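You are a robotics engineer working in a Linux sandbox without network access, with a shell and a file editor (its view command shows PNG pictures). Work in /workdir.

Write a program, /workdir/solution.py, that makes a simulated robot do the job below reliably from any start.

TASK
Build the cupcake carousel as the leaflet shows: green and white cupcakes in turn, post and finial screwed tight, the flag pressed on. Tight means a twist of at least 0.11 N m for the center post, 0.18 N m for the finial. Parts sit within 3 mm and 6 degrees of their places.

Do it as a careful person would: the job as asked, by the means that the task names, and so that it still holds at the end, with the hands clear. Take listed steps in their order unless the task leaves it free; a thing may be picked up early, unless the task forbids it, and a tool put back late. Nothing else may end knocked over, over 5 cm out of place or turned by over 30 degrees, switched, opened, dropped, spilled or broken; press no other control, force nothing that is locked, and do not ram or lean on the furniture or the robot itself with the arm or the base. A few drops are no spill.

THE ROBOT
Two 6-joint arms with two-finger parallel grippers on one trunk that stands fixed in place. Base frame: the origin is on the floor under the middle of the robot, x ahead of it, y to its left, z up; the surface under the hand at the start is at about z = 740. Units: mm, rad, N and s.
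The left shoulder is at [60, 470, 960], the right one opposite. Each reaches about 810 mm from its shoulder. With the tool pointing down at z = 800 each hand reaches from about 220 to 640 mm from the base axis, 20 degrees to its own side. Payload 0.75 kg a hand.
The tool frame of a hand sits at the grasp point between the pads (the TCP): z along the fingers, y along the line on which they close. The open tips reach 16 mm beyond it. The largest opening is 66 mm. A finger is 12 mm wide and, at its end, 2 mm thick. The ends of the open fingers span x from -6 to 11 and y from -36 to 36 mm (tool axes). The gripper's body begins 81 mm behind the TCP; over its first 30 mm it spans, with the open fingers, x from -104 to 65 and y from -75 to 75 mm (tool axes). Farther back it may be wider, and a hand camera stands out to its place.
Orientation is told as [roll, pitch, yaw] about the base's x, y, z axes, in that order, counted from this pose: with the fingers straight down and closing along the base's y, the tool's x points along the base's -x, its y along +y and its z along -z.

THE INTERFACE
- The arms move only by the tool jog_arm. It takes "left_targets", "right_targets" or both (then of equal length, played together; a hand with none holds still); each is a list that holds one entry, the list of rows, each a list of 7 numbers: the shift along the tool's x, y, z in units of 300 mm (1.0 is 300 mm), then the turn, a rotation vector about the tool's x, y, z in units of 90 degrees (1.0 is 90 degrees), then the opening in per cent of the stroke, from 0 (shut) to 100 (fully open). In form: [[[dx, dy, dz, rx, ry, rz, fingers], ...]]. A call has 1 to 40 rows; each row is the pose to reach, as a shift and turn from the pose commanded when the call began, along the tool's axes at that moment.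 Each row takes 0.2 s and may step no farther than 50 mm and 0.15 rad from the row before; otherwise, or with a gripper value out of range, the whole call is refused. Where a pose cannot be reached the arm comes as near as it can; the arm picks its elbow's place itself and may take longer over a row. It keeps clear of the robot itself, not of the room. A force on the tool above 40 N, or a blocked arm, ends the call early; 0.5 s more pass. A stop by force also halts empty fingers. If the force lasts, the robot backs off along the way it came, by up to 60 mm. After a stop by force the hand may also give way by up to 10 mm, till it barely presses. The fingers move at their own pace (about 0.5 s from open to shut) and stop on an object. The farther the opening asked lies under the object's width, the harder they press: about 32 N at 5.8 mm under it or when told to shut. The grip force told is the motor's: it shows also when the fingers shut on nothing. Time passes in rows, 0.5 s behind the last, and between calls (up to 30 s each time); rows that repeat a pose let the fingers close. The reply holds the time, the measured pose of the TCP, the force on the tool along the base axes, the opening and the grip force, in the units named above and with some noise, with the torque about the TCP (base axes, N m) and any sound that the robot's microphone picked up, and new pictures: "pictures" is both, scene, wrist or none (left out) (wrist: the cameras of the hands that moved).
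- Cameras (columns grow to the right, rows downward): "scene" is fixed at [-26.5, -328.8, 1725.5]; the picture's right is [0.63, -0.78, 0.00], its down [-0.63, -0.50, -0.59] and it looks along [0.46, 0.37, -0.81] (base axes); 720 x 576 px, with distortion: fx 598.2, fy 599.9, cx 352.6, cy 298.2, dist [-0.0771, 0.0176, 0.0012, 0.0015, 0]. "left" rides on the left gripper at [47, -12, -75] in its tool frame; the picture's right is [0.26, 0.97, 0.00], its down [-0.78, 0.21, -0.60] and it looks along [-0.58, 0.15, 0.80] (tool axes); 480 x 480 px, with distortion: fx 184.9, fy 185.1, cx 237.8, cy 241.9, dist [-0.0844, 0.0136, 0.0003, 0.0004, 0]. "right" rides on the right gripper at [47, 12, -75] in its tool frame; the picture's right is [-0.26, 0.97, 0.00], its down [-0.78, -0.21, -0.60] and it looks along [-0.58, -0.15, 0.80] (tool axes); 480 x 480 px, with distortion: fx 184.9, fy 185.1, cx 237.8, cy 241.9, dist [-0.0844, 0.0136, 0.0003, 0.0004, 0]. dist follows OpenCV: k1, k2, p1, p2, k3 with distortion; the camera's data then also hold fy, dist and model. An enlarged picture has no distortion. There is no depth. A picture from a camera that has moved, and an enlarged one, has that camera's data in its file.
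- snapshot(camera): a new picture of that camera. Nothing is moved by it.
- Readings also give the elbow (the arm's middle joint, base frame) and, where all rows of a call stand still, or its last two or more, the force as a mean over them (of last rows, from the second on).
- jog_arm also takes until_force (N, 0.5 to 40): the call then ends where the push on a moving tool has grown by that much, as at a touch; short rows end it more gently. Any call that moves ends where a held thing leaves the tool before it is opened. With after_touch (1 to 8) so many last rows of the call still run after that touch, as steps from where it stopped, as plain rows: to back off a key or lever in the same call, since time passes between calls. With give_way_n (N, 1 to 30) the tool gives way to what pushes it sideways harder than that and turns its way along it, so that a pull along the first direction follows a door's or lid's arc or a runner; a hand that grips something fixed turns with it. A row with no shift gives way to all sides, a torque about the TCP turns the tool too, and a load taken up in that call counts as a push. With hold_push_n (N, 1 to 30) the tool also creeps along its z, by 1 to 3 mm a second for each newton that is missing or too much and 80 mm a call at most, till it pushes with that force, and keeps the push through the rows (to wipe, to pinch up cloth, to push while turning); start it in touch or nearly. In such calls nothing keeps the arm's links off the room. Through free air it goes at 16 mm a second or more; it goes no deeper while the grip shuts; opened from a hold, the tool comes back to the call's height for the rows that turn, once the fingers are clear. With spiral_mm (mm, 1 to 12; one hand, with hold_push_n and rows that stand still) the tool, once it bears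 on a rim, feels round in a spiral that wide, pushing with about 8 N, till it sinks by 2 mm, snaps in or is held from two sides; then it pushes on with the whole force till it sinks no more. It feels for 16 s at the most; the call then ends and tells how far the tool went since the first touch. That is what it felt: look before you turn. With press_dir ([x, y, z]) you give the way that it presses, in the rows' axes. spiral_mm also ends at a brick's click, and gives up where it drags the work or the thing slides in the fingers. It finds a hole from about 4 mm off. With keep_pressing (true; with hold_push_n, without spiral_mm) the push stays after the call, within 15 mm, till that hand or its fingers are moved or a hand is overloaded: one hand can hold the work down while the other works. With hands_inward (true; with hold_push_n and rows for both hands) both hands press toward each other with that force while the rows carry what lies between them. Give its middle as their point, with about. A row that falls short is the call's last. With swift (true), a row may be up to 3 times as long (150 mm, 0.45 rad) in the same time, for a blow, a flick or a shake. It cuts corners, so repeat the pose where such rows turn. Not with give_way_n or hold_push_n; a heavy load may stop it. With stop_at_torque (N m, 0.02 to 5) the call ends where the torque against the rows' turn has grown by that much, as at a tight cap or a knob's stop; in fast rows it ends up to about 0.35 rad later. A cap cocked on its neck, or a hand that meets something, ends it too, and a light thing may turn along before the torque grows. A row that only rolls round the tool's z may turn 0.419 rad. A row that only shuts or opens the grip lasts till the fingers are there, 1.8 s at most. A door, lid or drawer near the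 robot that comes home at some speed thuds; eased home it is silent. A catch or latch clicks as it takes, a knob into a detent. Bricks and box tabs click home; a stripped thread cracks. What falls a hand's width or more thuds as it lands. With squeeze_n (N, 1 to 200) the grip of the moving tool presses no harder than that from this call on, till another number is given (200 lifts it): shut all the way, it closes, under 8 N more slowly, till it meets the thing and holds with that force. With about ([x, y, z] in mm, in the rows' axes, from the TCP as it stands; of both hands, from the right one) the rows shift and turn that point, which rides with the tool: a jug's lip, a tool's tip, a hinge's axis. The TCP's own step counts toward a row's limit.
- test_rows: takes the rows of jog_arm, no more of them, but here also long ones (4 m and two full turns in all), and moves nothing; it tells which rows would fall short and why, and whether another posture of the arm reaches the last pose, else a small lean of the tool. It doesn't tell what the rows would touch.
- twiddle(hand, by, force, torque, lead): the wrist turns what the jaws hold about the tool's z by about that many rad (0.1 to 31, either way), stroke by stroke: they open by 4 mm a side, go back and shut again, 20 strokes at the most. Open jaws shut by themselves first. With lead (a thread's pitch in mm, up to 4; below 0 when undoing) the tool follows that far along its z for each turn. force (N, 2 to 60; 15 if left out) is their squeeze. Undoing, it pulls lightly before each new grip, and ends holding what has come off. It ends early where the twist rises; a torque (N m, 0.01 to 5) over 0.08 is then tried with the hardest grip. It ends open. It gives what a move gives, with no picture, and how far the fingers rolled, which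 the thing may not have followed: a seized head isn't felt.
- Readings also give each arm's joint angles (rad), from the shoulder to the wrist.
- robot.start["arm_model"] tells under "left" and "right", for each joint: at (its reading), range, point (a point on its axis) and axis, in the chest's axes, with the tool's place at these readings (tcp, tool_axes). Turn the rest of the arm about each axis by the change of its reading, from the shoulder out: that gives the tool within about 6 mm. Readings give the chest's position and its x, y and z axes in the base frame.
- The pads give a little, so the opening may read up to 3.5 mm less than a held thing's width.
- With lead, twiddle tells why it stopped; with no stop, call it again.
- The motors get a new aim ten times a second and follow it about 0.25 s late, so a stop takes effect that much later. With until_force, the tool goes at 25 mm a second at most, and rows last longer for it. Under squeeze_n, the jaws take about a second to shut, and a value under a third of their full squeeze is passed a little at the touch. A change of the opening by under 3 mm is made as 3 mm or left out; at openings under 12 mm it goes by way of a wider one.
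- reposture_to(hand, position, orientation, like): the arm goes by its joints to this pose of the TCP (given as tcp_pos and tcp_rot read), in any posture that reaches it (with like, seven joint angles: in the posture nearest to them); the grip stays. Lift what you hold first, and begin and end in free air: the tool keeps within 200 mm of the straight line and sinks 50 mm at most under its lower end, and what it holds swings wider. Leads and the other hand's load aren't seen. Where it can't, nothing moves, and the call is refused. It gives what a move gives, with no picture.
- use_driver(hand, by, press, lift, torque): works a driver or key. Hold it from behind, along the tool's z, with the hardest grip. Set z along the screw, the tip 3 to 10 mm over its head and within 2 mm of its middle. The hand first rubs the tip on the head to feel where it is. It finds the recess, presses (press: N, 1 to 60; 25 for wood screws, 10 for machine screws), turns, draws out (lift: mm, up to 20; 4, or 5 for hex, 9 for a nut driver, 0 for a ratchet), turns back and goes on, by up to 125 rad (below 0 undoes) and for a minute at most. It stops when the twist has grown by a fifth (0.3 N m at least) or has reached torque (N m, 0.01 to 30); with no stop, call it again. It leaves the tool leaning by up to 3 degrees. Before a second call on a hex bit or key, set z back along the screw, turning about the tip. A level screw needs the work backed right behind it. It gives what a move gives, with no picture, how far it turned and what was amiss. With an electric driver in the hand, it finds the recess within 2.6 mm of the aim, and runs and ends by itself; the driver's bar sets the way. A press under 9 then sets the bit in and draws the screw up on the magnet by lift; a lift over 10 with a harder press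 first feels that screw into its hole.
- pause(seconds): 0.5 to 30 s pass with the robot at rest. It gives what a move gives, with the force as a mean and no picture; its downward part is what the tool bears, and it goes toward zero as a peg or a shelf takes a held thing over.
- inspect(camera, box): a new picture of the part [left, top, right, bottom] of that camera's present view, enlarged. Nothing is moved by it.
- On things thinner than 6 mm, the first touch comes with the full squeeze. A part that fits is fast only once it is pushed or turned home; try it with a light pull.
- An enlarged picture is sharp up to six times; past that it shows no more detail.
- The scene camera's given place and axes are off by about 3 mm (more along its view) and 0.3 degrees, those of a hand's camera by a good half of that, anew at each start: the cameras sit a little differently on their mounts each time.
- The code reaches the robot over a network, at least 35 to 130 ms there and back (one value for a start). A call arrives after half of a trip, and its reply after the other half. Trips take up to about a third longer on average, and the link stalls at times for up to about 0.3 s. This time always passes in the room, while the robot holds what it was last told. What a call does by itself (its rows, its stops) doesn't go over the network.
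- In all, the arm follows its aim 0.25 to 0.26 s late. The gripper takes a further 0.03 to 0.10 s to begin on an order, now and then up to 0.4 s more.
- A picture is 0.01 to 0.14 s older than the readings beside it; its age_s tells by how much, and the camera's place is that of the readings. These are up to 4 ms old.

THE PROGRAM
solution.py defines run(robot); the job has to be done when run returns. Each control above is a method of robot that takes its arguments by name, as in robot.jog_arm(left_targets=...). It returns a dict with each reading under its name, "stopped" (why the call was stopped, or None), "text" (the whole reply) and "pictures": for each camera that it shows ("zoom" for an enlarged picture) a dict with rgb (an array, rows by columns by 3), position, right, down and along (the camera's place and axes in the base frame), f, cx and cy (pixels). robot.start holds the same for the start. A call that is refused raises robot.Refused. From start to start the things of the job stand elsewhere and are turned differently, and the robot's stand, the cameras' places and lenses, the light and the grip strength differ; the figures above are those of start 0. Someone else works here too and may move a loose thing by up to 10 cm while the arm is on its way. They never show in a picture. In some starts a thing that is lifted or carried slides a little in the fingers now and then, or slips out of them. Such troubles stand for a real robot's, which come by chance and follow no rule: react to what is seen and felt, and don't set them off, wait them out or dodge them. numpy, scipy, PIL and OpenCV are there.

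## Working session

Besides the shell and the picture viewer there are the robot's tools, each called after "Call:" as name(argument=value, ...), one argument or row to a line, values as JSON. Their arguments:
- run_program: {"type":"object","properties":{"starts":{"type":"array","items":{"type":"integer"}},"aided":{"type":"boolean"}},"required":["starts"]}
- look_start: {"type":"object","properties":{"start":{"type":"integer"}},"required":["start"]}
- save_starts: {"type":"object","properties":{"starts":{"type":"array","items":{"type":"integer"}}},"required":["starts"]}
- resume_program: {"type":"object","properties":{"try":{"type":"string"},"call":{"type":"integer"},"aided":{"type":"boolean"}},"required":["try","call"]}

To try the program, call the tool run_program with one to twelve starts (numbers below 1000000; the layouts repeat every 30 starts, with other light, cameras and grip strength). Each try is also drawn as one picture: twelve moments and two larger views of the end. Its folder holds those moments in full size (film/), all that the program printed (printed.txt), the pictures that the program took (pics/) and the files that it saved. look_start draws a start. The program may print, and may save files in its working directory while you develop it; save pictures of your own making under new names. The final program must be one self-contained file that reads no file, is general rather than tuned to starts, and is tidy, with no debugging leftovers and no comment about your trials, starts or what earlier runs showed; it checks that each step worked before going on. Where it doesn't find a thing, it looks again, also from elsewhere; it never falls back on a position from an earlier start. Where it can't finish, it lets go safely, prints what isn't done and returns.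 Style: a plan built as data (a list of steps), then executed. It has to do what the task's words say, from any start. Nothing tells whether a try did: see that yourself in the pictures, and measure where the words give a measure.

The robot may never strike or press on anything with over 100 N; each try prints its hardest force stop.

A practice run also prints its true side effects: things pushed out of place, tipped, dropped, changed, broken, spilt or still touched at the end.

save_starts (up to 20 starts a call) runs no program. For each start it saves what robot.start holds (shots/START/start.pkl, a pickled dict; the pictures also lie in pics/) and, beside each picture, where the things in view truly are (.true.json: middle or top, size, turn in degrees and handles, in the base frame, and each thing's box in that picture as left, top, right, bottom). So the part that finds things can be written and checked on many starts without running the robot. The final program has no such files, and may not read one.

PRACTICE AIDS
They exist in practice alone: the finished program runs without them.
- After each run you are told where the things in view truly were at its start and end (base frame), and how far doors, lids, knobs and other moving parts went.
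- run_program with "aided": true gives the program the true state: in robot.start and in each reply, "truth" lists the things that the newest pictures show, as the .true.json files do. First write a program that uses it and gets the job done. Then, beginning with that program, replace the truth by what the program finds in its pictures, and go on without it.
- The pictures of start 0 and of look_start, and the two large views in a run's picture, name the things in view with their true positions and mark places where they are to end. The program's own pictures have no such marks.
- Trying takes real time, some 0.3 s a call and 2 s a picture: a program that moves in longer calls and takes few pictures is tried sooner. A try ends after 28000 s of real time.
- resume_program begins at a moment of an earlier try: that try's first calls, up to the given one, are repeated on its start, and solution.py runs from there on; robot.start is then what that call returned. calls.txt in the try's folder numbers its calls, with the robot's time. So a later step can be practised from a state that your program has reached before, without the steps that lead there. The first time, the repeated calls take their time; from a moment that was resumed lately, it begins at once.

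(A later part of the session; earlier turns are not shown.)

```bash
cd /workdir && cat dev/c_kin.py; for f in x_watch x_log x_hook x7 x8 mock fake; do echo "#### $f"; cat dev/$f.py; done; for f in c.sh n.sh ctx.sh mk.sh ed.py lg.py; do echo "#### $f"; cat tmp/$f; done
```

```text
# ---------------------------------------------------------------- an arm's chain and bulk

UPPER_ARM, FOREARM, HAND_LENGTH = np.array([59.55, 0, 300.0]), 300.0, 199.75
FLANGE_TO_TOOL = np.array([[0, 0, 1.0], [0, 1, 0], [-1, 0, 0]])
JOINTS = [0, 1, 3, 4, 5, 6]
FULL_GAP = 66.0
EYE, GAZE = np.array([47.0, 0, -75]), np.array([-0.59, 0, 0.81])  # a hand's camera, roughly, in the tool's axes


def box_edges(middle, sizes, rotation=np.eye(3)):
    """Small balls (x, y, z, radius) along the edges of a box."""
    ticks = [np.linspace(3 - size / 2, size / 2 - 3, int(size / 16) + 2) for size in sizes]
    points = np.array(list(itertools.product(*ticks)))
    points = points[np.isclose(np.abs(points), np.array(sizes) / 2 - 3).sum(1) > 1]
    return np.c_[points @ rotation.T + middle, np.full(len(points), 4.0)]


# Balls (x, y, z, radius) in the tool's axes. A finger's y counts from its pad; the hand is the left one.
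FINGER = np.array([(side * (half - size) + 2, y, z, size) for z, half, thick, size in (
    (14.5, 6, 3, 1.5), (6, 8.5, 5, 2.5), (-6, 12.5, 10, 3), (-19, 17, 14.5, 3), (-33, 22, 19, 3), (-48, 28, 22, 4))
    for side in (-1, 1) for y in {size, thick - size}], float)
HAND = [np.vstack([box_edges((0, 0, -79.5), (40, 150, 27)), [(0, y, -80, 17) for y in (-56, -28, 0, 28, 56)]]),
        np.vstack([box_edges((-85, 0, -119), (42, 43, 26), about(1, 25 * DEG)),
                   [(-40, 0, -118, 15), (-56, 0, -122, 16), (-85, 0, -119, 17)]]),
        np.array([(0, 0, z, 36) for z in (-118, -145, -172, -200)]),
        np.vstack([box_edges((53, -14, -83), (21, 21, 20), swing(Z, unit(np.array([-0.58, 0.15, 0.8])))),
                   [(32, -8, -87, 9)]])]
STAR = unit(np.array([way for way in itertools.product((-1.0, 0, 1), repeat=3) if any(way)]))


class Kinematics:
    """One arm's chain. Angles are waist, shoulder, elbow, forearm roll, wrist and hand roll."""

    def __init__(self, start, side):
        model = start["arm_model"][side]
        self.shoulder = np.array(model["point"][1]) + np.round(start["chest position"])
        mirror = np.sign(model["axis"][0][2])
        self.signs = np.array([mirror, 1, 1, mirror, 1, mirror])
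        self.low, self.high = np.array(model["range"])[JOINTS].T

    def chain(self, angles):
        """The tool's pose, with a point on each joint's axis and that axis."""
        links = [0 * X, UPPER_ARM, 0 * X, FOREARM * X, 0 * X, HAND_LENGTH * X]
        angles = angles * self.signs - np.array([0, 0, np.pi / 2, 0, 0, 0])
        position, rotation, points, axes = self.shoulder + 0 * angles[..., :3], np.eye(3), [], []
        for joint, axis in enumerate((2, 1, 1, 0, 1, 0)):
            rotation = rotation @ about(axis, angles[..., joint])
            points.append(position)
            axes.append(rotation[..., axis] * self.signs[joint])
            position = position + rotation @ links[joint]
        return frame(position, rotation @ FLANGE_TO_TOOL), np.stack(points, -2), np.stack(axes, -2)

    def pose(self, angles):
        return self.chain(angles)[0]

    def jacobian(self, angles):
        pose, points, axes = self.chain(angles)
        return np.c_[np.cross(axes, pose[:3, 3] - points), axes].T

    def solve(self, poses):
        """Joint angles for tool poses. Out of reach, the arm is stretched and has no leeway."""
        wrist = poses[..., :3, 3] - HAND_LENGTH * poses[..., :3, 2] - self.shoulder
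        upper, span, kink = length(UPPER_ARM), length(wrist), np.arctan2(UPPER_ARM[0], UPPER_ARM[2])
        rise = np.arccos(np.clip((upper ** 2 + span ** 2 - FOREARM ** 2) / (2 * upper * span), -1, 1))
        bend = np.arccos(np.clip((span ** 2 - upper ** 2 - FOREARM ** 2) / (2 * upper * FOREARM), -1, 1))
        waist, shoulder, elbow = heading(wrist), np.arccos(wrist[..., 2] / span) - rise - kink, bend + kink
        forearm = about(2, waist) @ about(1, shoulder + elbow - np.pi / 2)
        rest = np.swapaxes(forearm, -1, -2) @ poses[..., :3, :3] @ FLANGE_TO_TOOL.T
        roll, spin = np.arctan2(rest[..., 1, 0], -rest[..., 2, 0]), np.arctan2(rest[..., 0, 1], rest[..., 0, 2])
        return np.stack([waist, shoulder, elbow, roll, np.arccos(np.clip(rest[..., 0, 0], -1, 1)), spin], -1) * self.signs

    def leeway(self, angles):
        """How far the joints are from their ends and from a stretched elbow or wrist, in rad."""
        low = np.maximum(self.low, [-2, -1.2, 0.42, -2.0, 0.17, -3])
        high = np.minimum(self.high, [2, 1.2, 2.75, 2.0, 2.2, 3])
        return np.minimum(angles - low, high - angles).min(-1)

    def travel(self, starts, ends):
        """A measure in mm of how far the hand moves between joint angles."""
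        return np.maximum(length(self.pose(starts)[..., :3, 3] - self.pose(ends)[..., :3, 3]), 200 * length(ends - starts))

    def hand(self, gap):
        """The hand's pieces as balls in the tool's axes; the camera is the last."""
        finger = FINGER + [0, gap / 2, 0, 0]
        return [piece * [1, np.sign(self.shoulder[1]), 1, 1] for piece in [finger, finger * [1, -1, 1, 1], *HAND]]

    def balls(self, angles, gap, load=np.zeros((0, 4))):
        """Middles and radii of balls that cover the forearm, the hand and what it holds."""
        poses, points, _ = self.chain(angles)
        tool = np.vstack([*self.hand(gap), load])
        shares = np.linspace(0.17, 1, 6)[:, None]
        forearm = points[..., 4:5, :] * (1 - shares) + points[..., 2:3, :] * shares
        return np.concatenate([carry(poses, tool[:, :3]), forearm], -2), np.r_[tool[:, 3], np.full(6, 42)]
#### x_watch
import os as _os, signal as _signal, threading as _threading
def watchdog(seconds):
    def ring(*_): raise KeyboardInterrupt('watchdog')
    _signal.signal(_signal.SIGALRM, ring); _signal.alarm(int(seconds))
    t=_threading.Timer(seconds+90, lambda: _os._exit(3)); t.daemon=True; t.start()
#### x_log

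# ---- dev only: logging
import pickle as _pickle, time as _time, traceback as _tb, json as _json, glob as _glob
np.set_printoptions(precision=2, suppress=True, linewidth=220)
_T0=_time.time(); _NOTE=open('note.txt','a') if __name__!='prog' else None
class Rec:
    def __init__(s, robot, log=True):
        s.robot=robot; s.start=robot.start; s.Refused=robot.Refused; s.n=0; s.t=0; s.f=open('log.pkl','wb'); s.truth=None; s.shots=None
        s.put('start',{},robot.start); globals()['REC']=s
    def put(s,name,kw,rep):
        r=dict(rep)
        if r.get('pictures'): r['pictures']={c:{k:v for k,v in p.items() if k!='rgb'} for c,p in r['pictures'].items()}
        if r.get('truth'): s.truth=r['truth']
        s.t=r.get('time_s',s.t)
        _pickle.dump(dict(n=s.n,name=name,kw=kw,rep=r,aims=[(a.aim,a.push) for a in globals().get('ARMS',[])]),s.f); s.f.flush()
    def __getattr__(s,name):
        def call(**kw):
            s.n+=1
            try: rep=getattr(s.robot,name)(**kw)
            except s.Refused as e:
                note('REFUSED',name,e); s.put(name,kw,dict(refused=str(e))); raise
            s.put(name,kw,rep)
            if s.shots is not None: s.shots+=list((rep.get('pictures') or {}).items())
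            odd=[l for l in rep.get('text','').split('\n') if any(w in l.lower() for w in('sound','hear','click','thud','crack','slid','stopp'))]
            if odd or rep.get('stopped'): note('TEXT',rep.get('stopped'),[l[:200] for l in odd])
            return rep
        return call
def note(*a):
    r=globals().get('REC')
    print('[%d %.0fs r%.0f c%.0f]'%(r.n if r else 0,r.t if r else 0,_time.time()-_T0,_time.process_time()),*a,file=_NOTE,flush=True)
def which_start(robot):
    for s in range(30):
        try: j=_json.load(open(f'/workdir/shots/{s}/pics/000_scene.json'))
        except Exception: continue
        if np.allclose(j['position'],robot.start['pictures']['scene']['position'],atol=.2): return s
#### x_hook

# ---- dev only: hooks
LAST={}
def _draw(outlines,h=300):
    v=outlines[0].view; im=(v.rgb[...,::-1]*(0.7+0.3*v.open[...,None])).astype(np.uint8).copy()
    for o in outlines:
        for p,m,w,s in zip(o.pixels,o.misses,o.weight,o.noise):
            cv2.circle(im,tuple(int(x) for x in p*16),16,(0,0,255) if w<0.3 else (255,0,0) if abs(m)<2*s else (0,255,255),-1,cv2.LINE_AA,4)
    return cv2.resize(im,(im.shape[1]*480//im.shape[0],480),interpolation=cv2.INTER_AREA)
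_fit=fit
def fit(views,parts,*a,**k):
    O=_fit(views,parts,*a,**k)
    if len(views)<=3:
        sc=agreement(O[:,0])
        if sc>=LAST.get('best',-1) or len(parts)>1: LAST.update(best=sc,O=O)
    return O
def _fmt(x):
    if isinstance(x,Arm): return x.side
    if isinstance(x,Part): return x.kind.name
    if isinstance(x,Kind): return x.name
    if callable(x): return ''
    if isinstance(x,Step): return x.kind.name+str(PLAN.index(x))
    if isinstance(x,Seat): return 'seat%s'%(x.pose[:3,3].round())
    if isinstance(x,np.ndarray) and x.shape==(4,4): return 'T%s lean%.0f'%(x[:3,3].round(1),np.arccos(-x[2,2])/DEG*np.sign(-x[2,0]))
    if isinstance(x,tuple): return '('+' '.join(_fmt(y) for y in x)+')'
    if isinstance(x,(float,np.floating)): return '%.2f'%x
    if isinstance(x,list): return '[%d]'%len(x) if not x or not isinstance(x[0],float) else str(np.round(x,2))
    if isinstance(x,np.ndarray) and x.ndim==3: return '%dx'%len(x)+_fmt(x[0])
    return str(x)
def hook(cls,name,after=None,pic=False,quiet=False,before=False):
    f=getattr(cls,name); static=isinstance(cls.__dict__[name],staticmethod)
    def g(self,*a,**k):
        if pic: LAST.clear()
        if before: note('>>',name,*[_fmt(x) for x in a])
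        try: r=f(*a,**k) if static else f(self,*a,**k)
        except Trouble as e: note(name,*[_fmt(x) for x in a],'RAISES',e); raise
        if not quiet: note(name,*[_fmt(x) for x in a],'->',_fmt(r),after(self,*a) if after else '')
        if pic and 'O' in LAST: cv2.imwrite('v%04d_%s.jpg'%(REC.n,name[6:]),np.hstack([_draw(o) for o in LAST['O']]),[cv2.IMWRITE_JPEG_QUALITY,85]); LAST.clear()
        return r
    setattr(cls,name,g)
def _rel(seat,part): 
    return 'off%s tilt%s'%((part.pose[:3,3]-seat.pose[:3,3]).round(1),(part.pose[:2,2]/DEG).round(1))
def _truth(part):
    m=carry(part.pose,part.kind.shape.middle); t=min(REC.truth or [dict(centre=[0,0,0],name='')],key=lambda t:length(m-t['centre']))
    return 'mid%s true %s%s'%(m.round(1),t['name'][-6:],(t['centre']-m).round())
def _grip(arm):
    c=change_of(inverse(arm.pose)@arm.grip.pose); return 'grip%s%s gap%.1f'%(c[:3].round(1),(c[3:]/DEG).round(1),arm.gap)
SEAT=[None]
hook(Eyes,'check_part',lambda s,a,p,u=0:_truth(p)+' slant%.0f'%(slant(p.pose)/DEG),True)
hook(Eyes,'check_grip',lambda s,a:_grip(a),True)
hook(Eyes,'check_seat',lambda s,a,p,st:_rel(st,p)+' '+_grip(a)+' trim%s base%s '%((a.trim*[1,1,1,57,57,57]).round(1),s.base.pose[:2,3].round(1))+_truth(p),True)
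hook(Eyes,'take_stock',lambda s,v:[(p.kind.name[:3],*p.pose[:2,3].round().astype(int).tolist()) for p in s.room.parts])
hook(Eyes,'calibrate',lambda s:s.base.pose[:3,3]); hook(Room,'choose'); hook(Room,'placing'); hook(Room,'go',quiet=True)
hook(Hands,'shut_on',quiet=False,after=lambda s,a,p:'gap %.1f force %.1f'%(a.gap,a.reply[a.side+'_finger_force'])); hook(Hands,'press',lambda s,a,f,e=0:_rel(SEAT[0],a.load)+' push%.0f F%s %s'%(a.push,a.reply[a.side+'_wrist_force'],a.heard))
hook(Arm,'send',quiet=True); hook(Arm,'home_in'); hook(Hands,'put',quiet=True); hook(Hands,'best_stroke'); hook(Hands,'draw_rack',before=True); hook(Eyes,'look_closely')
hook(Builder,'attempt',before=True,quiet=True); hook(Builder,'mend',before=True,quiet=True); hook(Eyes,'survey',before=True)
_line=Arm.line_to
def line_to(self,*poses,**k):
    r=_line(self,*poses,**k)
    if self.load and SEAT[0] and length(self.load.pose[:2,3]-SEAT[0].pose[:2,3])<15:
        note('  line err',(self.pose[:3,3]-poses[-1][:3,3]).round(1),_rel(SEAT[0],self.load),'F',self.reply[self.side+'_wrist_force'],)
    return r
Arm.line_to=line_to
_hover=Hands.hover
def hover(self,arm,seat): SEAT[0]=seat; return _hover(self,arm,seat)
Hands.hover=hover
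_stroke=Hands.stroke
def stroke(self,arm,part,seat,grips,readings):
    n=len(readings)
    try: r=_stroke(self,arm,part,seat,grips,readings); return r
    finally: note('stroke',(np.array(readings[n:])*100).round().astype(int).tolist())
Hands.stroke=stroke
def _state():
    P=B.room.parts; ref=lambda q: None if q is None else P.index(q) if q in P else 'left' if q is ARMS[0].grip else 'right'
    return dict(arms=[dict(angles=a.angles,errors=a.errors.copy(),trim=a.trim.copy(),gap=a.gap,grip=(a.grip.offset,a.grip.change.copy()),load=ref(a.load)) for a in ARMS],
        cams=[(c.errors.copy(),c.tint) for c in (ARMS[0].camera,ARMS[1].camera,B.eyes.scene)],
        parts=[(p.kind.name,p.offset,p.change.copy(),ref(p.parent),p.done) for p in P])
def dumper(name):
    f=getattr(Eyes,name)
    def g(self,arm,*a):
        part=a[0] if a else arm.load
        if part.kind is not FLAG or part not in B.room.parts: return f(self,arm,*a)
        d=dict(name=name,arm=arm.side,part=B.room.parts.index(part),before=_state(),args=[(x.offset,B.room.parts.index(x.parent),x.fitting.lips) if isinstance(x,Seat) else x for x in a[1:]]); REC.shots=[]
        r=f(self,arm,*a); d.update(after=_state(),result=r,shots=[(k,{**p,'rgb':cv2.imencode('.png',np.uint8(p['rgb']))[1]}) for k,p in REC.shots]); REC.shots=None
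        _pickle.dump(d,open('s%04d.pkl'%REC.n,'wb')); return r
    setattr(Eyes,name,g)
for _n in ('check_part','check_grip','check_seat'): dumper(_n)
#### x7

_run=run
_print=print
def print(*a,**k): _print(*a,**k) if k else note("PRINT",*a)
_binit=Builder.__init__
def _init(s,robot): _binit(s,robot); globals()['ARMS']=s.room.arms; globals()['B']=s
Builder.__init__=_init
def run(robot):
    watchdog(WATCH); robot=Rec(robot)
    try: _run(robot)
    except BaseException: note(_tb.format_exc()); _print('crash')
    _print('steps done',len(B.built),'t',robot.t); note('end')
WATCH=4800
#### x8
PLAN[:]=[s for s in PLAN if s.kind in (POST,CANOPY,FINIAL,FLAG)]
WATCH=2000
#### mock
# runs the planner and the motion code on a known layout, with looking switched off
import sys,os,json,glob,pickle,time; sys.path[:0]=['/workdir','/workdir/dev']
import numpy as np
os.makedirs('/workdir/tmp/w%d'%os.getpid(),exist_ok=True); os.chdir('/workdir/tmp/w%d'%os.getpid())
import solution as S, fake
g=S.__dict__; globals().update({k:v for k,v in g.items() if not k.startswith('__')})
def layout(s):
    decks=pickle.load(open('/workdir/tmp/decks.pkl','rb')); T={}
    for k,p in ((0,(450,153)),(11,(444,100)),(19,(495,0)),(10,(495,160))): decks[k]=frame([*p,756],about(2,30*DEG))
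    decks[s][2,3]=760
    for c in('scene','left','right'):
        for t in json.load(open(f'/workdir/shots/{s}/pics/000_{c}.true.json'))['things']: T[t['name'],tuple(t['centre'])]=t
    K={'center post':POST,'mirror drum':DRUM,'twisted pole':POLE,'striped canopy':CANOPY,'finial':FINIAL,'mini cupcake':GREEN_CUPCAKE}; parts=[]; n=0
    for t in T.values():
        k=K.get(t['name'])
        if k is None: continue
        if k is GREEN_CUPCAKE: n+=1; k=(GREEN_CUPCAKE,WHITE_CUPCAKE)[n%2]
        P=frame([*t['centre'][:2],k.stand],about(2,t['yaw']*DEG))
        if k is FINIAL: P=frame([*t['centre'][:2],t['centre'][2]-754],about(2,t['yaw']*DEG))@resting_poses(k,True)[9]
        parts.append(Part(k,P))
        if k is POST: parts.append(Part(FLAG,P@frame([140,0,0],about(2,np.pi/2))))
    return decks[s],parts
def patch(s):
    deck,parts=layout(s); E=S.Eyes
    def calibrate(e):
        for a in e.arms: e.room.go(a,a.parking)
        b=e.base=Part(BASE,deck); far=heading(deck[:3,3]-e.arms[0].chain.shoulder)-heading(deck[:3,0]); b.ride_on(None,deck@spun(far-wrap(far,BASE.period))); b.done=True
        e.room.parts=[b]+parts; e.note_fixtures(); return []
    def check_seat(e,a,p,st):
        if p is not a.load and p.kind in (POST,FINIAL) and getattr(p,'strokes',0):
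            p.ride_on(p.parent,raised(st.pose@spun(st.spin(p)),max(st.slack-0.5*p.strokes,0.)))
        return .9,.9
    E.calibrate=calibrate; E.survey=lambda e,v=():None; E.check_part=lambda e,a,p,u=False:.9; E.check_grip=lambda e,a:.9; E.check_seat=check_seat
    if not hasattr(S.Hands,'_so'):
        S.Hands._so=S.Hands.shut_on; S.Hands._st=S.Hands.stroke; S.Hands._pr=S.Hands.press
        def shut(h,arm,part): R.width[arm.side]=part.kind.width-1.5; return S.Hands._so(h,arm,part)
        def stroke(h,arm,part,*a): part.strokes=getattr(part,'strokes',0)+1; S.Hands._st(h,arm,part,*a); return part.strokes>17
        def press(h,arm,f,*e):
            S.Hands._pr(h,arm,f,*e)
            if max(f)>10: arm.heard+='snap'; arm.load.ride_on(arm.load.parent,raised(arm.load.pose,-S.SEAT[0].over(arm.load)))
        S.Hands.shut_on=shut; S.Hands.stroke=stroke; S.Hands.press=press
for s in map(int,sys.argv[1:]):
    patch(s); R=fake.make(g,s); t0=time.time(); S.note('START',s); S.run(R); print(s,'cpu %.0f sim %.0f calls %d'%(time.time()-t0,R.r['time_s'],R.calls),os.getcwd(),flush=True)
#### fake
# a kinematic stand-in for the robot, to catch slips of the pen before a real run
import pickle, numpy as np
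def make(g,s):
    start=pickle.load(open(f'/workdir/shots/{s}/start.pkl','rb'))
    class Fake:
        class Refused(Exception): pass
        def __init__(f):
            f.start=start; f.r={k:v for k,v in start.items() if k not in('pictures','arm_model')}; f.r['stopped']=None; f.r['text']=''
            f.T={h:g['frame'](start[h+'_tcp_pos'],g['Rotation'].from_euler('xyz',start[h+'_tcp_rot']).as_matrix()@g['TOOL_DOWN']) for h in('left','right')}
            f.m={h:g['inverse'](f.T[h])@g['told_pose'](start['pictures'][h]) for h in f.T}; f.arm={}; f.P=dict(f.T); f.calls=0; f.pics=0; f.width={}
        def upd(f,h):
            a=g['ARMS'][h=='right']; q=a.chain.solve(f.T[h]); sg=a.sag(q+a.sag(q,a.push),a.push); q2=q+sg; fr=g['FRICTION']+.4*abs(sg)
            old=a.chain.solve(f.P[h]); q2=np.clip(old,q2-fr,q2+fr); P=f.P[h]=a.chain.pose(q2)
            f.r[h+'_tcp_pos']=P[:3,3].tolist(); f.r[h+'_tcp_rot']=g['Rotation'].from_matrix(P[:3,:3]@g['TOOL_DOWN']).as_euler('xyz').tolist(); f.calls+=1
            return dict(f.r)
        def reposture_to(f,hand,position,orientation,like=None):
            f.T[hand]=g['frame'](position,g['Rotation'].from_euler('xyz',orientation).as_matrix()@g['TOOL_DOWN']); return f.upd(hand)
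        def jog_arm(f,pictures=None,**kw):
            for h in f.T:
                if h+'_targets' in kw:
                    rows=np.array(kw[h+'_targets'][0]); assert len(rows)<=40 and np.isfinite(rows).all()
                    T0=f.T[h]
                    for row in rows[-8:]: f.T[h]=T0@g['nudge'](row[:6]*np.repeat([300,np.pi/2],3)); f.upd(h); f.calls-=1
                    f.r[h+'_finger_gap']=rows[-1,6]*.66 or f.width[h]; f.r['time_s']+=.2*len(rows)+.6; r=f.upd(h)
            return r
        def pause(f,seconds): f.r['time_s']+=seconds; return dict(f.r)
        def pic(f,c):
            p=dict(start['pictures'][c]); f.pics+=1
            if c in f.T: T=f.P[c]@f.m[c]; p.update(position=T[:3,3],right=T[:3,0],down=T[:3,1],along=T[:3,2])
            return p
        def snapshot(f,camera): return dict(pictures={camera:f.pic(camera)})
        def inspect(f,camera,box): return dict(pictures={'zoom':f.pic(camera)})
    return Fake()
#### c.sh
#!/bin/bash
# c.sh dir fromcall tocall
tmp/n.sh $1 | awk -v a=$2 -v b=$3 '{n=substr($1,2)+0; if(n>=a&&n<=b)print}' | grep -v "home_in\|attempt.*RAISES\|put .*RAISES" | sed -e 's/ trim\[[^]]*\]//' -e 's/ base\[[^]]*\]//' -e 's/ F \[/ F[/' -e 's/ cupcake/c./g' -e 's/mid\[[^]]*\]//' -e 's/ [0-9]*s\]/]/' | cut -c1-${W:-170}
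#### n.sh
#!/bin/bash
# usage n.sh dir [from] [to]
sed -e 's/ r[0-9]* c[0-9]*\]/]/' -e 's/\["left joints.*//' -e 's/\["right joints.*//' -e 's/center post/post/g' -e 's/seat\[[^]]*\]//g' -e 's/  */ /g' $1/note.txt | grep -v "base yaw" | sed -n "${2:-1},${3:-9999}p" | cut -c1-${W:-260}
#### ctx.sh
#!/bin/bash
# ctx.sh dir pattern nth before after
n=$(grep -n "$2" $1/note.txt | sed -n "${3:-1}p" | cut -d: -f1); W=${W:-215} tmp/n.sh $1 $((n-${4:-10})) $((n+${5:-0})) | grep -v "home_in\|PRINT\|attempt.*RAISES" | sed -e 's/ trim\[[^]]*\]//' -e 's/ F \[/ F[/' -e 's/cupcake/c./g' -e 's/mid\[[^]]*\]//'
#### mk.sh
#!/bin/bash
cd /workdir; rm -rf tmp/w[0-9]*; ./build.sh x_watch x_log x_hook x7 >/dev/null
printf '%s\n' "$@" | xargs -P2 -I{} sh -c 'timeout 270 python3 dev/mock.py {} > tmp/mk{}.txt 2>&1; d=$(tail -n1 tmp/mk{}.txt | sed "s/.* //"); cp $d/note.txt tmp/mknote{}.txt'
for s in "$@"; do tail -n1 tmp/mk$s.txt | cut -c1-40; grep -E "PRINT|Trace|Error|draw_rack" tmp/mknote$s.txt | grep -v "is built" | cut -c1-150 | head -${H:-6}; done
#### ed.py
def sub(f,a,b):
    f='/workdir/dev/'+f+'.py'; s=open(f).read(); assert s.count(a)==1,(f,a,s.count(a)); open(f,'w').write(s.replace(a,b))
def cut(f,a,b,new):
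    """replaces from the start of a up to (not including) b"""
    f='/workdir/dev/'+f+'.py'; s=open(f).read(); assert s.count(a)==1,(f,a,s.count(a)); i=s.index(a); j=s.index(b,i+len(a)) if b else len(s); open(f,'w').write(s[:i]+new+s[j:])
#### lg.py
import pickle,sys,numpy as np
def load(d):
    f=open(d+'/log.pkl','rb'); L=[]
    while True:
        try: L.append(pickle.load(f))
        except Exception: return L
if __name__=='__main__':
    L=load(sys.argv[1]); side=sys.argv[4]
    for e in L[int(sys.argv[2]):int(sys.argv[3])+1]:
        r=e['rep']
        if e['name']=='jog_arm': print(e['n'],len(e['kw'].get(side+'_targets',[[]])[0]),r[side+'_tcp_pos'],'F',r[side+'_wrist_force'],'gap',r[side+'_finger_gap'],[k for k in r if 'heard' in k or 'sound' in k],r['stopped'])
```

```bash
cd /workdir && for d in runs/013_*; do echo "== $d $(tail -n1 $d/note.txt | cut -c1-40)"; grep PRINT $d/note.txt | sed -e 's/ r[0-9]* c[0-9]*\]/]/' -e 's/PRINT Trying again: //' | grep -v "is built" | cut -c1-90; done
```

```text
== runs/013_start12 [1165 1568s r2609 c98] end
[467 637s] the green cupcake does not go into its place.
[484 649s] the green cupcake does not go into its place.
[731 961s] the pole does not go into its place.
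== runs/013_start2 [943 1389s r2569 c91] end
[431 652s] no hand can bring a white cupcake to its place.
== runs/013_start31 [1149 1675s r2946 c104] end
[394 576s] the white cupcake is not where it was.
[474 714s] no hand can bring a green cupcake to its place.
== runs/013_start33 [1009 1412s r2748 c92] end
[659 887s] the canopy does not go into its place.
[735 960s] the finial is not where it was.
[983 1370s] the flag is not home.
== runs/013_start35 [938 1289s r2520 c79] end
[390 559s] no hand can bring a green cupcake to its place.
== runs/013_start39 [986 1486s r2384 c114] end
[421 627s] the green cupcake does not go into its place.
[484 713s] the pole is not where it was.
[656 945s] the pole is not where it was.
== runs/013_start4 [1102 1515s r2525 c118] end
[142 172s] the center post does not go into its place.
[377 516s] the green cupcake does not go into its place.
[435 571s] the white cupcake is not where it was.
[591 799s] the white cupcake does not go into its place.
== runs/013_start41 [930 1266s r2540 c76] end
[397 545s] the green cupcake does not go into its place.
[412 555s] the green cupcake does not go into its place.
== runs/013_start44 [1157 1745s r3114 c138] end
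[410 574s] the green cupcake is not where it was.
[745 1058s] the canopy can't be put there as it is held.
[746 1058s] the canopy can't be put there as it is held.
[1049 1569s] the flag does not go into its place.
[1076 1600s] the flag does not go into its place.
[1087 1622s] the flag is not where it was.
== runs/013_start48 [1186 1634s r3096 c93] end
[435 637s] the green cupcake does not go into its place.
[452 650s] the green cupcake does not go into its place.
[516 739s] the green cupcake does not go into its place.
== runs/013_start6 [968 1377s r2231 c81] end
== runs/013_start8 [1045 1477s r2733 c86] end
[354 532s] the white cupcake does not go into its place.
[368 541s] the white cupcake does not go into its place.
[1004 1416s] the flag does not go into its place.
```

```bash
cd /workdir && W=190 tmp/c.sh runs/013_start31 365 400; echo; W=190 tmp/c.sh runs/013_start44 395 412; echo;  W=190 tmp/c.sh runs/013_start4 405 436
```

```text
[365] check_part right whitec. -> 0.77  true upcake[-1. -0. 3.] slant0
[367] check_part right whitec. -> 0.78  true upcake[-1. -0. 3.] slant0
[369] shut_on right whitec. -> None gap 34.8 force 4.4
[370] line err [-0.2 -0.3 -0.4] off[-2.9 0.1 30.7] tilt[ 0.1 -0.2] F[0.5, -0.2, -3.5]
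[371] check_grip right -> 0.66 grip[-1.9 0.3 2.9][ 0.1 -1. -0.1] gap34.5
[371] placing right -> (0.79 T[528.9 -58.3 798.2] lean21) 
[375] check_grip right -> 0.80 grip[-2.7 0.3 4.3][ 0.3 -0.7 -0.2] gap34.5
[378] check_seat right whitec. -> (0.73 0.86) off[-1.5 -1.1 22.1] tilt[-0.5 -1.1] grip[-1.1 1.8 0.9][-0.1 -1.8 -0.1] gap34.5 mid[
[379] line err [ 1.2 -1. 0.7] off[ 1.3 -1.1 12.7] tilt[-0.2 0.1] F[-6.6, -5.7, 0.0]
[382] line err [0.7 0.6 1.6] off[0.8 0.6 2.6] tilt[-0.2 -0.1] F[0.6, 1.6, 2.7]
[383] line err [0.7 0.6 2.3] off[0.8 0.7 2.3] tilt[-0.2 -0.1] F[0.9, 0.3, 1.9]
[384] press right [1.] -> None off[1.1 0.9 1.5] tilt[-0.3 -0.2] push1 F[0.2, 0.9, 1.5] 
[387] check_seat right whitec. -> (0.68 0.82) off[0.4 1.1 1.5] tilt[-1.1 -1.4] grip[ 0.1 2.5 -0.4][-0.3 -3.2 -0. ] gap34.5 mid[531.8 -53
[392] check_seat right whitec. -> (0.80 0.88) off[ 0.6 -0.7 1. ] tilt[-0.3 -0.7] grip[ 0.1 2.5 -0.4][-0.3 -3.2 -0. ] gap51.6 mid[532
[392] >> attempt whitec.4
[392] choose [2] [6] -> (left whitec. T[ 2.3 -3. 35.3] lean22 ) 
[394] check_part left whitec. -> 0.00  true upcake[-56. -49. 4.] slant0
[394] PRINT Trying again: the whitec. is not where it was.
[394] >> mend whitec.4 [1]
[394] >> survey

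[398] line err [ 0. -0.9 1.2] off[ 0.1 -1. 2.2] tilt[-0.1 0.3] F[0.9, -1.4, 0.9]
[399] line err [ 0.2 -0.5 1.1] off[ 0.3 -0.6 1.1] tilt[-0.2 0.2] F[-6.2, 4.8, 0.8]
[400] press left [1.] -> None off[ 1. -0.7 0.4] tilt[-0.2 0.2] push1 F[-4.9, 4.3, 2.5] 
[403] check_seat left whitec. -> (0.62 0.88) off[-0.3 -0.7 0.7] tilt[ 0.3 -0.3] grip[-1.7 -0.4 0.9][ 0.2 -0.5 -0.1] gap34.2 mid
[408] check_seat left whitec. -> (0.73 0.85) off[ 0.2 -0.2 0.6] tilt[1.2 0.3] grip[-1.7 -0.4 0.9][ 0.2 -0.5 -0.1] gap52.2 mid[52
[408] >> attempt greenc.5
[408] choose [2] [6] -> (left greenc. T[ 4.3 2.5 34.7] lean30 ) 
[410] check_part left greenc. -> 0.00  true upcake[70. -7. 4.] slant0
[410] PRINT Trying again: the greenc. is not where it was.
[410] >> mend greenc.5 [1]
[410] >> survey

[406] check_seat left greenc. -> (0.57 0.87) off[ 2.2 -1.3 11. ] tilt[-0.5 -0. ] grip[0.2 1.7 0.1][-0.8 4.2 1.7] gap35.5 mid[565.8
[407] line err [-0. 0.9 0.2] off[-0. 0.1 12.2] tilt[0.1 0.2] F[8.1, -3.6, -4.2]
[408] line err [ 1.9 -0.6 4.4] off[ 2.2 -1.6 5.4] tilt[-0.3 0.4] F[-7.1, 2.8, 4.2]
[409] line err [0.3 0.3 0.8] off[ 2.5 -1.2 11.2] tilt[-0.2 0.3] F[6.7, -3.5, -3.9]
[412] check_seat left greenc. -> (0.61 0.88) off[ 2.4 -3. 12.1] tilt[-0.6 0.6] grip[0.1 1.6 0.7][-0.9 3.8 2. ] gap35.5 mid[565.9 
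[413] line err [-0.3 -0. -0.6] off[ 0.2 0.8 11.4] tilt[ 0.2 -0.1] F[8.3, -3.1, -3.3]
[414] line err [-0.5 0.3 0.1] off[0.1 1.1 1.1] tilt[0.1 0.1] F[-2.4, 1.0, 2.3]
[415] line err [0.6 0.5 1. ] off[1.3 1.4 1. ] tilt[-0.1 -0.1] F[-6.4, 3.9, 1.7]
[416] press left [1.] -> None off[1.4 1.3 0.5] tilt[-0.1 -0.1] push1 F[-4.9, 2.1, 3.1] 
[419] check_seat left greenc. -> (0.60 0.88) off[ 2.1 1.5 -0.3] tilt[-0.7 0.6] grip[ 1.9 1.8 -0.5][-1.1 3.1 2.4] gap35.5 mid[565.
[424] check_seat left greenc. -> (0.72 0.89) off[-0. -0.9 -0. ] tilt[-2.3 1.9] grip[ 1.9 1.8 -0.5][-1.1 3.1 2.4] gap51.4 mid[56
[424] >> attempt whitec.3
[428] check_part left whitec. True -> 0.25  true upcake[-94. 108. 9.] slant107
[431] check_part left whitec. True -> 0.26  true upcake[-94. 108. 9.] slant107
[434] check_part left whitec. True -> 0.26  true upcake[-94. 108. 9.] slant107
[435] check_part left whitec. -> 0.20  true upcake[-94. 108. 9.] slant107
[435] look_closely whitec. RAISES the whitec. is not where it was
[435] PRINT Trying again: the whitec. is not where it was.
[435] >> mend whitec.3 [1]
[435] >> survey
```

```bash
cd /workdir && W=190 tmp/c.sh runs/013_start39 470 486; echo; W=190 tmp/c.sh runs/013_start39 645 657; echo;  W=190 tmp/c.sh runs/013_start33 715 737
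```

```text
[473] check_seat left whitec. -> (0.88 0.84) off[ 0.1 -0.6 0.5] tilt[1.5 0.6] grip[-1.6 0.1 -0.8][ 0.5 -0.6 -0.2] gap51.8 mid[426
[473] >> attempt pole8
[477] check_part left pole True -> 0.34  true d pole[-8. 7. 56.] slant92
[480] check_part left pole True -> 0.32  true d pole[-11. 3. 56.] slant93
[483] check_part left pole True -> 0.30  true d pole[-11. 3. 56.] slant93
[484] check_part left pole -> 0.06  true d pole[-11. 3. 56.] slant93
[484] look_closely pole RAISES the pole is not where it was
[484] PRINT Trying again: the pole is not where it was.
[484] >> mend pole8 [1]
[484] >> survey

[645] line err [-0.3 0.5 -0.2] off[-0. 0.6 -0.2] tilt[-0.2 -0.1] F[-2.1, 3.4, 2.1]
[646] press left [3.] -> None off[ 0.8 0.2 -0.1] tilt[-0.3 0.1] push3 F[-0.4, -1.3, 7.9] 
[649] check_seat left pole -> (0.76 0.83) off[ 0.6 0.2 -0.2] tilt[0.2 0. ] grip[-0.2 0.1 0.7][-0.6 0.4 0.4] gap10.8 mid[407.1 50.8 827.8
[654] check_seat left pole -> (0.81 0.84) off[0.5 0.2 0. ] tilt[ 0. -0.] grip[-0.2 0.1 0.7][-0.6 0.4 0.4] gap21.6  
[654] >> attempt pole13
[654] choose [1] [5] -> (left pole T[ -1.1 0.3 102.8] lean22 ) 
[656] check_part left pole -> 0.04  true d pole[13. 63. -0.] slant0
[656] PRINT Trying again: the pole is not where it was.
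[656] >> mend pole13 [1]
[656] >> survey

[715] line err [ 0.7 -0.5 0.4] off[-0.3 -0.5 0.5] tilt[-0.3 -0.2] F[0.0, 0.5, 1.0]
[716] press right [3.] -> None off[-0.2 -0.3 -0. ] tilt[-0.5 -0.4] push3 F[-0.3, 1.1, 2.1] 
[719] check_seat right canopy -> (0.65 0.78) off[-1. 0.8 1.1] tilt[-0.2 -0.2] grip[ 3.3 -0.4 0.5][ -0.3 -21.6 -0.5] gap35.4 mid[442.6
[724] check_seat right canopy -> (0.70 0.72) off[-0.8 0.6 0.9] tilt[-0.1 0. ] grip[ 3.3 -0.4 0.5][ -0.3 -21.6 -0.5] gap46.4 mid[442.9
[724] >> attempt finial15
[728] check_part right finial True -> 0.19  true finial[ -1. -28. 1.] slant86
[731] check_part right finial True -> 0.11  true finial[ -1. -28. 1.] slant86
[734] check_part right finial True -> 0.13  true finial[ -1. -28. 1.] slant86
[735] check_part right finial -> 0.13  true finial[ -1. -28. 1.] slant86
[735] look_closely finial RAISES the finial is not where it was
[735] PRINT Trying again: the finial is not where it was.
[735] >> mend finial15 [1]
[735] >> survey
```

```bash
cd /workdir && W=200 tmp/c.sh runs/013_start44 728 790 | head -40; echo; W=200 tmp/c.sh runs/013_start33 615 660 | head -40
```

```text
[729] check_part right canopy -> 0.94  true canopy[ 0. -1. 6.] slant0
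[731] check_part right canopy -> 0.95  true canopy[ 0. -1. 6.] slant0
[733] shut_on right canopy -> None gap 34.9 force 27.7
[735] check_grip right -> 0.94 grip[ 0.4 -0.3 0.3][ 0. -0.2 0. ] gap34.9
[735] placing right -> (0.70 T[490.4 48.8 934.5] lean-37) 
[742] check_grip right -> 0.88 grip[-5. -0.4 2.1][-0.4 25.8 0.9] gap32.9
[745] check_seat right canopy -> (0.87 0.66) off[22.7 16.9 46.8] tilt[-20.1 -15.5] grip[-5. -0.5 2.3][-0.5 25.8 0.9] gap32.9  
[745] placing right -> (-1.02 T[494.3 51.8 937.7] lean-11) 
[745] PRINT Trying again: the canopy can't be put there as it is held.
[745] >> mend canopy14 [1]
[746] check_grip right -> 0.83 grip[-5.1 -0.5 2.3][-0.5 25.9 0.9] gap32.9
[746] >> attempt canopy14
[746] placing right -> (-1.02 T[494.3 51.8 937.7] lean-11) 
[746] PRINT Trying again: the canopy can't be put there as it is held.
[746] >> mend canopy14 [2]
[747] check_grip right -> 0.83 grip[-5.1 -0.5 2.3][-0.5 25.9 0.9] gap32.9
[747] placing right -> (-1.02 T[360.3 319.7 811.7] lean-11) 
[747] placing right -> (0.77 T[ 600.4 -220.2 811.7] lean-11) 
[747] placing right -> (0.77 T[ 601.1 -256.8 811.1] lean-11) 
[747] placing right -> (0.77 T[ 600.4 -220.2 811.7] lean-11) 
[751] check_grip right -> 0.91 grip[-6.3 -0.4 6.7][-0.5 26.3 0.9] gap32.9
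[752] line err [ 0.2 -0.1 0.6] off[ 0.4 -0.1 8.6] tilt[-0.1 0.1] F[-7.2, -4.0, -1.4]
[753] line err [-0.8 -0.3 -0.3] off[-1. -0.3 -0.3] tilt[0.1 0. ] F[1.2, 1.4, 1.7]
[755] >> attempt canopy14
[755] choose [1] [6] -> (right canopy T[ 2.9 -3.8 67.4] lean37 ) 
[758] check_part right canopy -> 0.90  true canopy[-0. -2. 6.] slant0
[760] check_part right canopy -> 0.85  true canopy[-0. -2. 6.] slant0
[764] shut_on right canopy -> None gap 32.9 force 27.7
[765] line err [1.2 0. 3.6] off[ 2.5 -0.3 33. ] tilt[-0.7 -0.2] F[8.0, 1.7, -3.0]
[766] check_grip right -> 0.63 grip[-0.6 -0.4 -0.4][0. 0. 0.] gap32.9
[766] placing right -> (0.69 T[489.9 49.4 934.1] lean38) 
[769] check_grip right -> 0.67 grip[-0.5 -0.3 -0.3][-0. 0.1 0. ] gap32.9
[772] check_seat right canopy -> (0.71 0.70) off[ 1.1 2.5 44.4] tilt[-0.1 -0.1] grip[-0.6 -0.3 -0.1][-0. 0.4 0. ] gap32.9  t
[773] line err [ 1.6 -0.5 1.4] off[ 1.6 -0.2 35.4] tilt[-0. -0.2] F[7.3, 9.7, -0.8]
[777] line err [0.9 0.4 4.1] off[ 1.2 0.6 27.1] tilt[-0.2 -0.2] F[1.1, 0.3, 0.0]
[778] line err [0.2 0.2 1.5] off[ 1.7 0.8 33.6] tilt[-0.5 -0.2] F[0.7, 2.1, -3.9]
[781] check_seat right canopy -> (0.73 0.77) off[ 0.9 0.1 33.8] tilt[-0.6 -0.2] grip[-0.6 -0.2 -0.2][-0. 0.3 -0.1] gap32.9 
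[782] line err [-0.7 0.6 1.8] off[-0.8 0.8 35.8] tilt[ 0. -0.2] F[-4.7, -5.6, -2.4]
[784] line err [1. 0.2 1.1] off[ 1.1 0.3 24.1] tilt[-0.1 -0. ] F[0.4, 0.7, 0.1]
[785] line err [ 0.3 0.3 -1.7] off[ 0.7 0.3 18.3] tilt[-0.4 0. ] F[7.0, 7.9, -1.7]

[615] check_seat left pole -> (0.84 0.80) off[-1.9 0.3 25.5] tilt[0.7 0.1] grip[-0.4 0.3 3.2][-0.1 -0.2 -0. ] gap10.4  true 
[616] line err [-1.7 -0.1 0.1] off[-1.5 0.1 20.1] tilt[-0.1 -0.1] F[0.7, -0.7, 1.5]
[619] line err [-0.5 -0.2 1.3] off[-0.3 -0. 10.4] tilt[-0.1 -0.1] F[-0.4, 0.1, 1.7]
[620] line err [-0.2 -0.4 0.9] off[ 0.1 -0.2 0.9] tilt[-0.2 -0.1] F[1.2, 0.2, 4.4]
[621] press left [3.] -> None off[ 0.4 -0.6 0.9] tilt[-0.2 -0. ] push3 F[1.0, -0.6, 9.0] 
[624] check_seat left pole -> (0.81 0.83) off[-0. 0.2 0.6] tilt[ 0.1 -0.2] grip[-1.2 0.5 3.2][-0.3 0. -0. ] gap10.4  true d po
[629] check_seat left pole -> (0.82 0.80) off[-0. -0.3 0.4] tilt[-0.1 0.1] grip[-1.2 0.5 3.2][-0.3 0. -0. ] gap21.4  true d p
[629] >> attempt canopy14
[629] choose [1] [6] -> (right canopy T[ 2.8 4.9 66.7] lean-45 ) 
[631] check_part right canopy -> 0.94  true canopy[3. 2. 6.] slant0
[633] check_part right canopy -> 0.94  true canopy[3. 1. 7.] slant0
[637] shut_on right canopy -> None gap 35.4 force 32.7
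[639] check_grip right -> 0.84 grip[ 0.4 -0.3 0.1][-0.1 -0.1 -0.1] gap35.4
[639] placing right -> (0.66 T[438.5 97.1 933.5] lean-45) 
[643] check_grip right -> 0.85 grip[ 0.4 -0.3 0. ][-0.1 -0.2 -0.1] gap35.4
[646] check_seat right canopy -> (0.73 0.55) off[ 0.4 1.3 44.7] tilt[-0.2 -0.3] grip[ 0.5 -0.3 -0.1][-0.1 -0.2 -0.1] gap35.4 mid[443.8 101.1 939.3
[647] line err [-0.9 0.8 -2.2] off[-1. 1. 31.8] tilt[ 0. -0.1] F[1.1, 3.0, 0.9]
[651] line err [-0.1 0.5 1.4] off[-0.1 0.7 24.4] tilt[-0. -0.2] F[-0.3, 2.2, -0.8]
[652] line err [ 0. 0.3 -0.7] off[ 0.4 0.6 19.4] tilt[-0.3 -0.3] F[0.6, 2.1, 1.9]
[653] line err [ 0. -0.4 3. ] off[ 0.6 -0.3 12. ] tilt[-0.5 -0.1] F[-1.6, -3.8, -0.4]
[654] line err [ 0.5 0.6 11.2] off[ 1.4 1.3 11.3] tilt[-0.8 -0.6] F[-6.0, -10.5, 8.1]
[655] press right [3.] -> None off[ 1.5 1.2 11.4] tilt[-0.8 -0.6] push3 F[-2.5, -2.8, 5.5] 
[658] check_seat right canopy -> (0.65 0.74) off[-4.6 -2.2 11.8] tilt[4.8 2.5] grip[ 1.1 -0.3 0.1][-0.2 -6.7 -0.2] gap35.4  t
[659] line err [ 0.5 -0.2 0.6] off[-4. -2.6 40.6] tilt[4.7 2.7] F[0.4, 0.0, -4.0]
[659] PRINT Trying again: the canopy does not go into its place.
[659] >> mend canopy14 [1]
[660] check_grip right -> 0.79 grip[ 1.5 -0.3 0.2][-0.2 -6.9 -0.2] gap35.4
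[660] >> attempt canopy14
[660] placing right -> (0.64 T[438.8 96.8 932.7] lean-52) 
```

```bash
cd /workdir && W=175 tmp/c.sh runs/013_start44 1015 1090 | grep -v "stroke" | head -48; echo; W=175 tmp/c.sh runs/013_start8 975 1005 | grep -v stroke | head -24
```

```text
[1019] check_grip right -> 0.71 grip[-12.1 0.3 9.9][ 0.3 -10.1 0.8] gap11.7
[1022] check_seat right flag -> (0.68 0.80) off[-1.9 -2.3 8.6] tilt[9.3 4.4] grip[-11.9 0.4 8.8][ 0.5 -10.2 1.2] gap11.7 base[494.2 52.7
[1022] placing right -> (0.75 T[488. 52.8 995.6] lean-55) 
[1025] check_grip right -> 0.54 grip[-14. 0.6 8. ][ 0.5 -7.9 1.2] gap11.7
[1028] check_seat right flag -> (0.42 0.77) off[-4.2 -2.6 24.9] tilt[-1.1 0.6] grip[-13.2 1.6 3.6][ 0.2 -9.6 0.9] gap11.7 base[494.2 52
[1029] line err [ 0.9 -0.5 1.9] off[ 1.1 -0.4 15.9] tilt[-0.5 0.1] F[-5.2, -7.6, -1.4]
[1033] line err [ 0.3 -1.6 -4.1] off[ 0.1 -1.7 -1.1] tilt[0. 0.5] F[-4.4, -6.1, -1.2]
[1034] line err [ 0.4 -0.8 -1.1] off[ 0.2 -0.8 0.9] tilt[0. 0.3] F[-1.6, -3.8, 0.4]
[1035] press right [4.] -> None off[-1.3 -1. -4.5] tilt[0.6 0.2] push4 F[2.1, 3.7, 0.9] 
[1038] check_seat right flag -> (0.41 0.79) off[ 1.3 -1.9 0.2] tilt[-2.5 0.1] grip[-10.3 2.2 2.4][-0.2 -6.3 0.3] gap11.7
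[1044] press right (14.00 22.00 30.00 38.00 46.00 54.00) -> None off[ 0.2 -6.3 -19.2] tilt[0.1 0.6] push54 F[5.8, 6.3, 32.4] 
[1045] press right [4.] -> None off[ 0.6 -5.6 -18.9] tilt[-0.2 0.3] push4 F[1.5, 2.8, 4.4] 
[1048] check_seat right flag -> (0.32 0.79) off[ -0.2 -5.1 -18.4] tilt[2.3 0.7] grip[-9.8 1.8 2.8][-0.1 -8.9 0.3] gap11.8 base[494.4 5
[1049] line err [-1.2 0.5 3.9] off[-1.4 -4.4 23.9] tilt[2.3 0.4] F[-4.2, -7.9, -0.6]
[1049] PRINT Trying again: the flag does not go into its place.
[1049] >> mend flag16 [1]
[1050] check_grip right -> 0.39 grip[-9.9 1.7 1.7][ -0.4 -10.9 -0.2] gap11.8
[1050] >> attempt flag16
[1050] placing right -> (0.70 T[492.1 53.8 989.7] lean-56) 
[1052] check_grip right -> 0.38 grip[-9.9 1.7 1.9][ -0.7 -11.7 -0.8] gap11.8
[1055] check_seat right flag -> (0.31 0.77) off[ 4.1 -0.7 17.4] tilt[0.3 1. ] grip[-11.7 1.6 6.1][ -0.9 -11.9 -1.2] gap11.8 base[494.1 52.
[1056] line err [-0.9 0.8 0.3] off[-0.8 0.7 14.3] tilt[-0.3 0.3] F[3.9, 6.4, -1.3]
[1058] line err [0.7 0.3 2. ] off[0.8 0.3 5. ] tilt[-0.3 0.3] F[0.5, 1.3, 0.8]
[1059] line err [0.7 0.5 3. ] off[0.7 0.6 5. ] tilt[-0.2 0.1] F[1.6, 1.7, 0.5]
[1060] press right [4.] -> None off[ 0.1 -0.1 -0.7] tilt[0.2 0.3] push4 F[-1.8, -0.3, 0.6] 
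[1063] check_seat right flag -> (0.32 0.83) off[-0.4 -0.5 0.4] tilt[ 0. -0.2] grip[-11.9 1.9 4.9][ -0.7 -11.5 -0.8] gap11.8 base[494. 52
[1069] press right (14.00 22.00 30.00 38.00 46.00 54.00) -> None off[ -4. -4.3 -21.8] tilt[2.5 0.7] push54 F[7.9, 11.7, 31.6] 
[1070] TEXT stopped in row 3 (right hand): the force on the tool passed its limit at 40 N (the readings are from after the stop); the commanded pose is now the measured 
[1071] send [12] RAISES the right arm was stopped: stopped in row 3 (right hand): the force on the tool passed its limit at 40 N (the readings are from after the stop); 
[1071] press right [4.] -> None off[ -3.4 -4.2 -20.8] tilt[2. 0.9] push0 F[-0.5, 0.5, -0.7] 
[1074] check_seat right flag -> (0.23 0.83) off[ -3.7 -4.4 -20.1] tilt[-2.2 -0.9] grip[-13.2 1.3 4.8][-0.7 -7. -1. ] gap10.3 base[494.
[1075] check_grip right -> 0.20 grip[-13.2 1.3 4.8][-0.7 -7. -1. ] gap10.3
[1076] line err [-1.6 0.9 1. ] off[-5.3 -3.2 21. ] tilt[-2.3 -1.1] F[0.8, 1.7, -1.8]
[1076] PRINT Trying again: the flag does not go into its place.
[1076] >> mend flag16 [2]
[1077] check_grip right -> 0.23 grip[-13.2 1.3 4.8][-0.7 -7. -1. ] gap10.3
[1077] placing right -> (-0.05 T[339.2 -41.2 771.8] lean-52) 
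[1077] placing right -> (0.32 T[338.6 159.9 771.8] lean-52) 
[1077] placing right -> (0.76 T[ 479.1 -138.9 771.8] lean-52) 
[1077] placing right -> (0.56 T[ 403.2 -281.5 781.3] lean-52) 
[1077] placing right -> (0.76 T[ 479.1 -138.9 771.8] lean-52) 
[1080] check_grip right -> 0.36 grip[-12. 1.4 5.1][-0.6 -8.9 -0.8] gap10.5
[1081] line err [ 0. -0.4 1.4] off[ 0.2 -0.4 9.4] tilt[-0.3 0.1] F[-1.7, -3.6, 2.3]
[1083] line err [0.1 0.1 0.7] off[0.2 0.1 0.7] tilt[-0.3 -0.1] F[-1.8, -2.3, 2.6]
[1085] >> attempt flag16
[1085] choose [1] [6] -> (right flag T[-2.9 3.8 18.4] lean37 ) 
[1087] check_part right flag -> 0.01  true t flag[ 27. -47. -11.] slant0
[1087] PRINT Trying again: the flag is not where it was.

[980] check_seat left finial -> (0.88 0.74) off[ 0.3 -0.7 0.8] tilt[-1.1 -0.5] grip[-0. -0.3 0. ][ 0.1 -0.1 -0.1] gap37.4 base[498.6 50.
[981] >> attempt flag16
[981] choose [1] [6] -> (right flag T[ 4.8 0. 18.4] lean-37 ) 
[983] check_part right flag -> 0.56  true d pole[ 79. 268. 64.] slant0
[985] check_part right flag -> 0.54  true d pole[ 79. 268. 63.] slant0
[987] shut_on right flag -> None gap 11.5 force 33.3
[989] check_grip right -> 0.46 grip[-0.1 1.3 1.6][ 0.7 -0.2 1. ] gap11.5
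[989] placing right -> (0.73 T[494.2 44.9 981.9] lean-38) 
[993] check_grip right -> 0.59 grip[-1.2 2.6 3.7][ 0.6 -0.3 1.2] gap11.5
[996] check_seat right flag -> (0.50 0.73) off[ 1.7 -0.8 20.9] tilt[-0.2 1.2] grip[-2.9 3. 3.3][ 0.6 -2.4 1.2] gap11.5
[997] line err [ 0.9 -0.2 -0.2] off[ 0.9 -0.2 13.8] tilt[-1. -0.5] F[8.1, 7.8, 1.4]
[998] line err [1.2 0.7 2.6] off[1.4 0.8 5.7] tilt[-1.4 -0.9] F[0.7, -0.7, 3.7]
[999] line err [1.4 0.9 3.6] off[1.6 1.1 5.7] tilt[-1.6 -0.8] F[3.5, 2.9, 7.2]
[1000] press right [4.] -> None off[1.6 1.1 5.7] tilt[-1.6 -0.9] push4 F[1.8, 1.3, 5.1] 
[1003] check_seat right flag -> (0.54 0.73) off[0.7 1. 8.7] tilt[-2. -0.8] grip[-1.3 3.2 0.8][ 0.3 -2.1 0.9] gap11.5 
[1004] line err [ 1.3 -1.1 -0.8] off[ 2. -0.2 19.2] tilt[-2.1 -0.6] F[-5.1, -6.9, -2.6]
[1004] PRINT Trying again: the flag does not go into its place.
[1004] >> mend flag16 [1]
[1005] check_grip right -> 0.62 grip[-0.8 3.1 1.8][ 0. -0.9 0.6] gap11.5
[1005] >> attempt flag16
[1005] placing right -> (0.59 T[491.2 48. 982.3] lean-39) 
```

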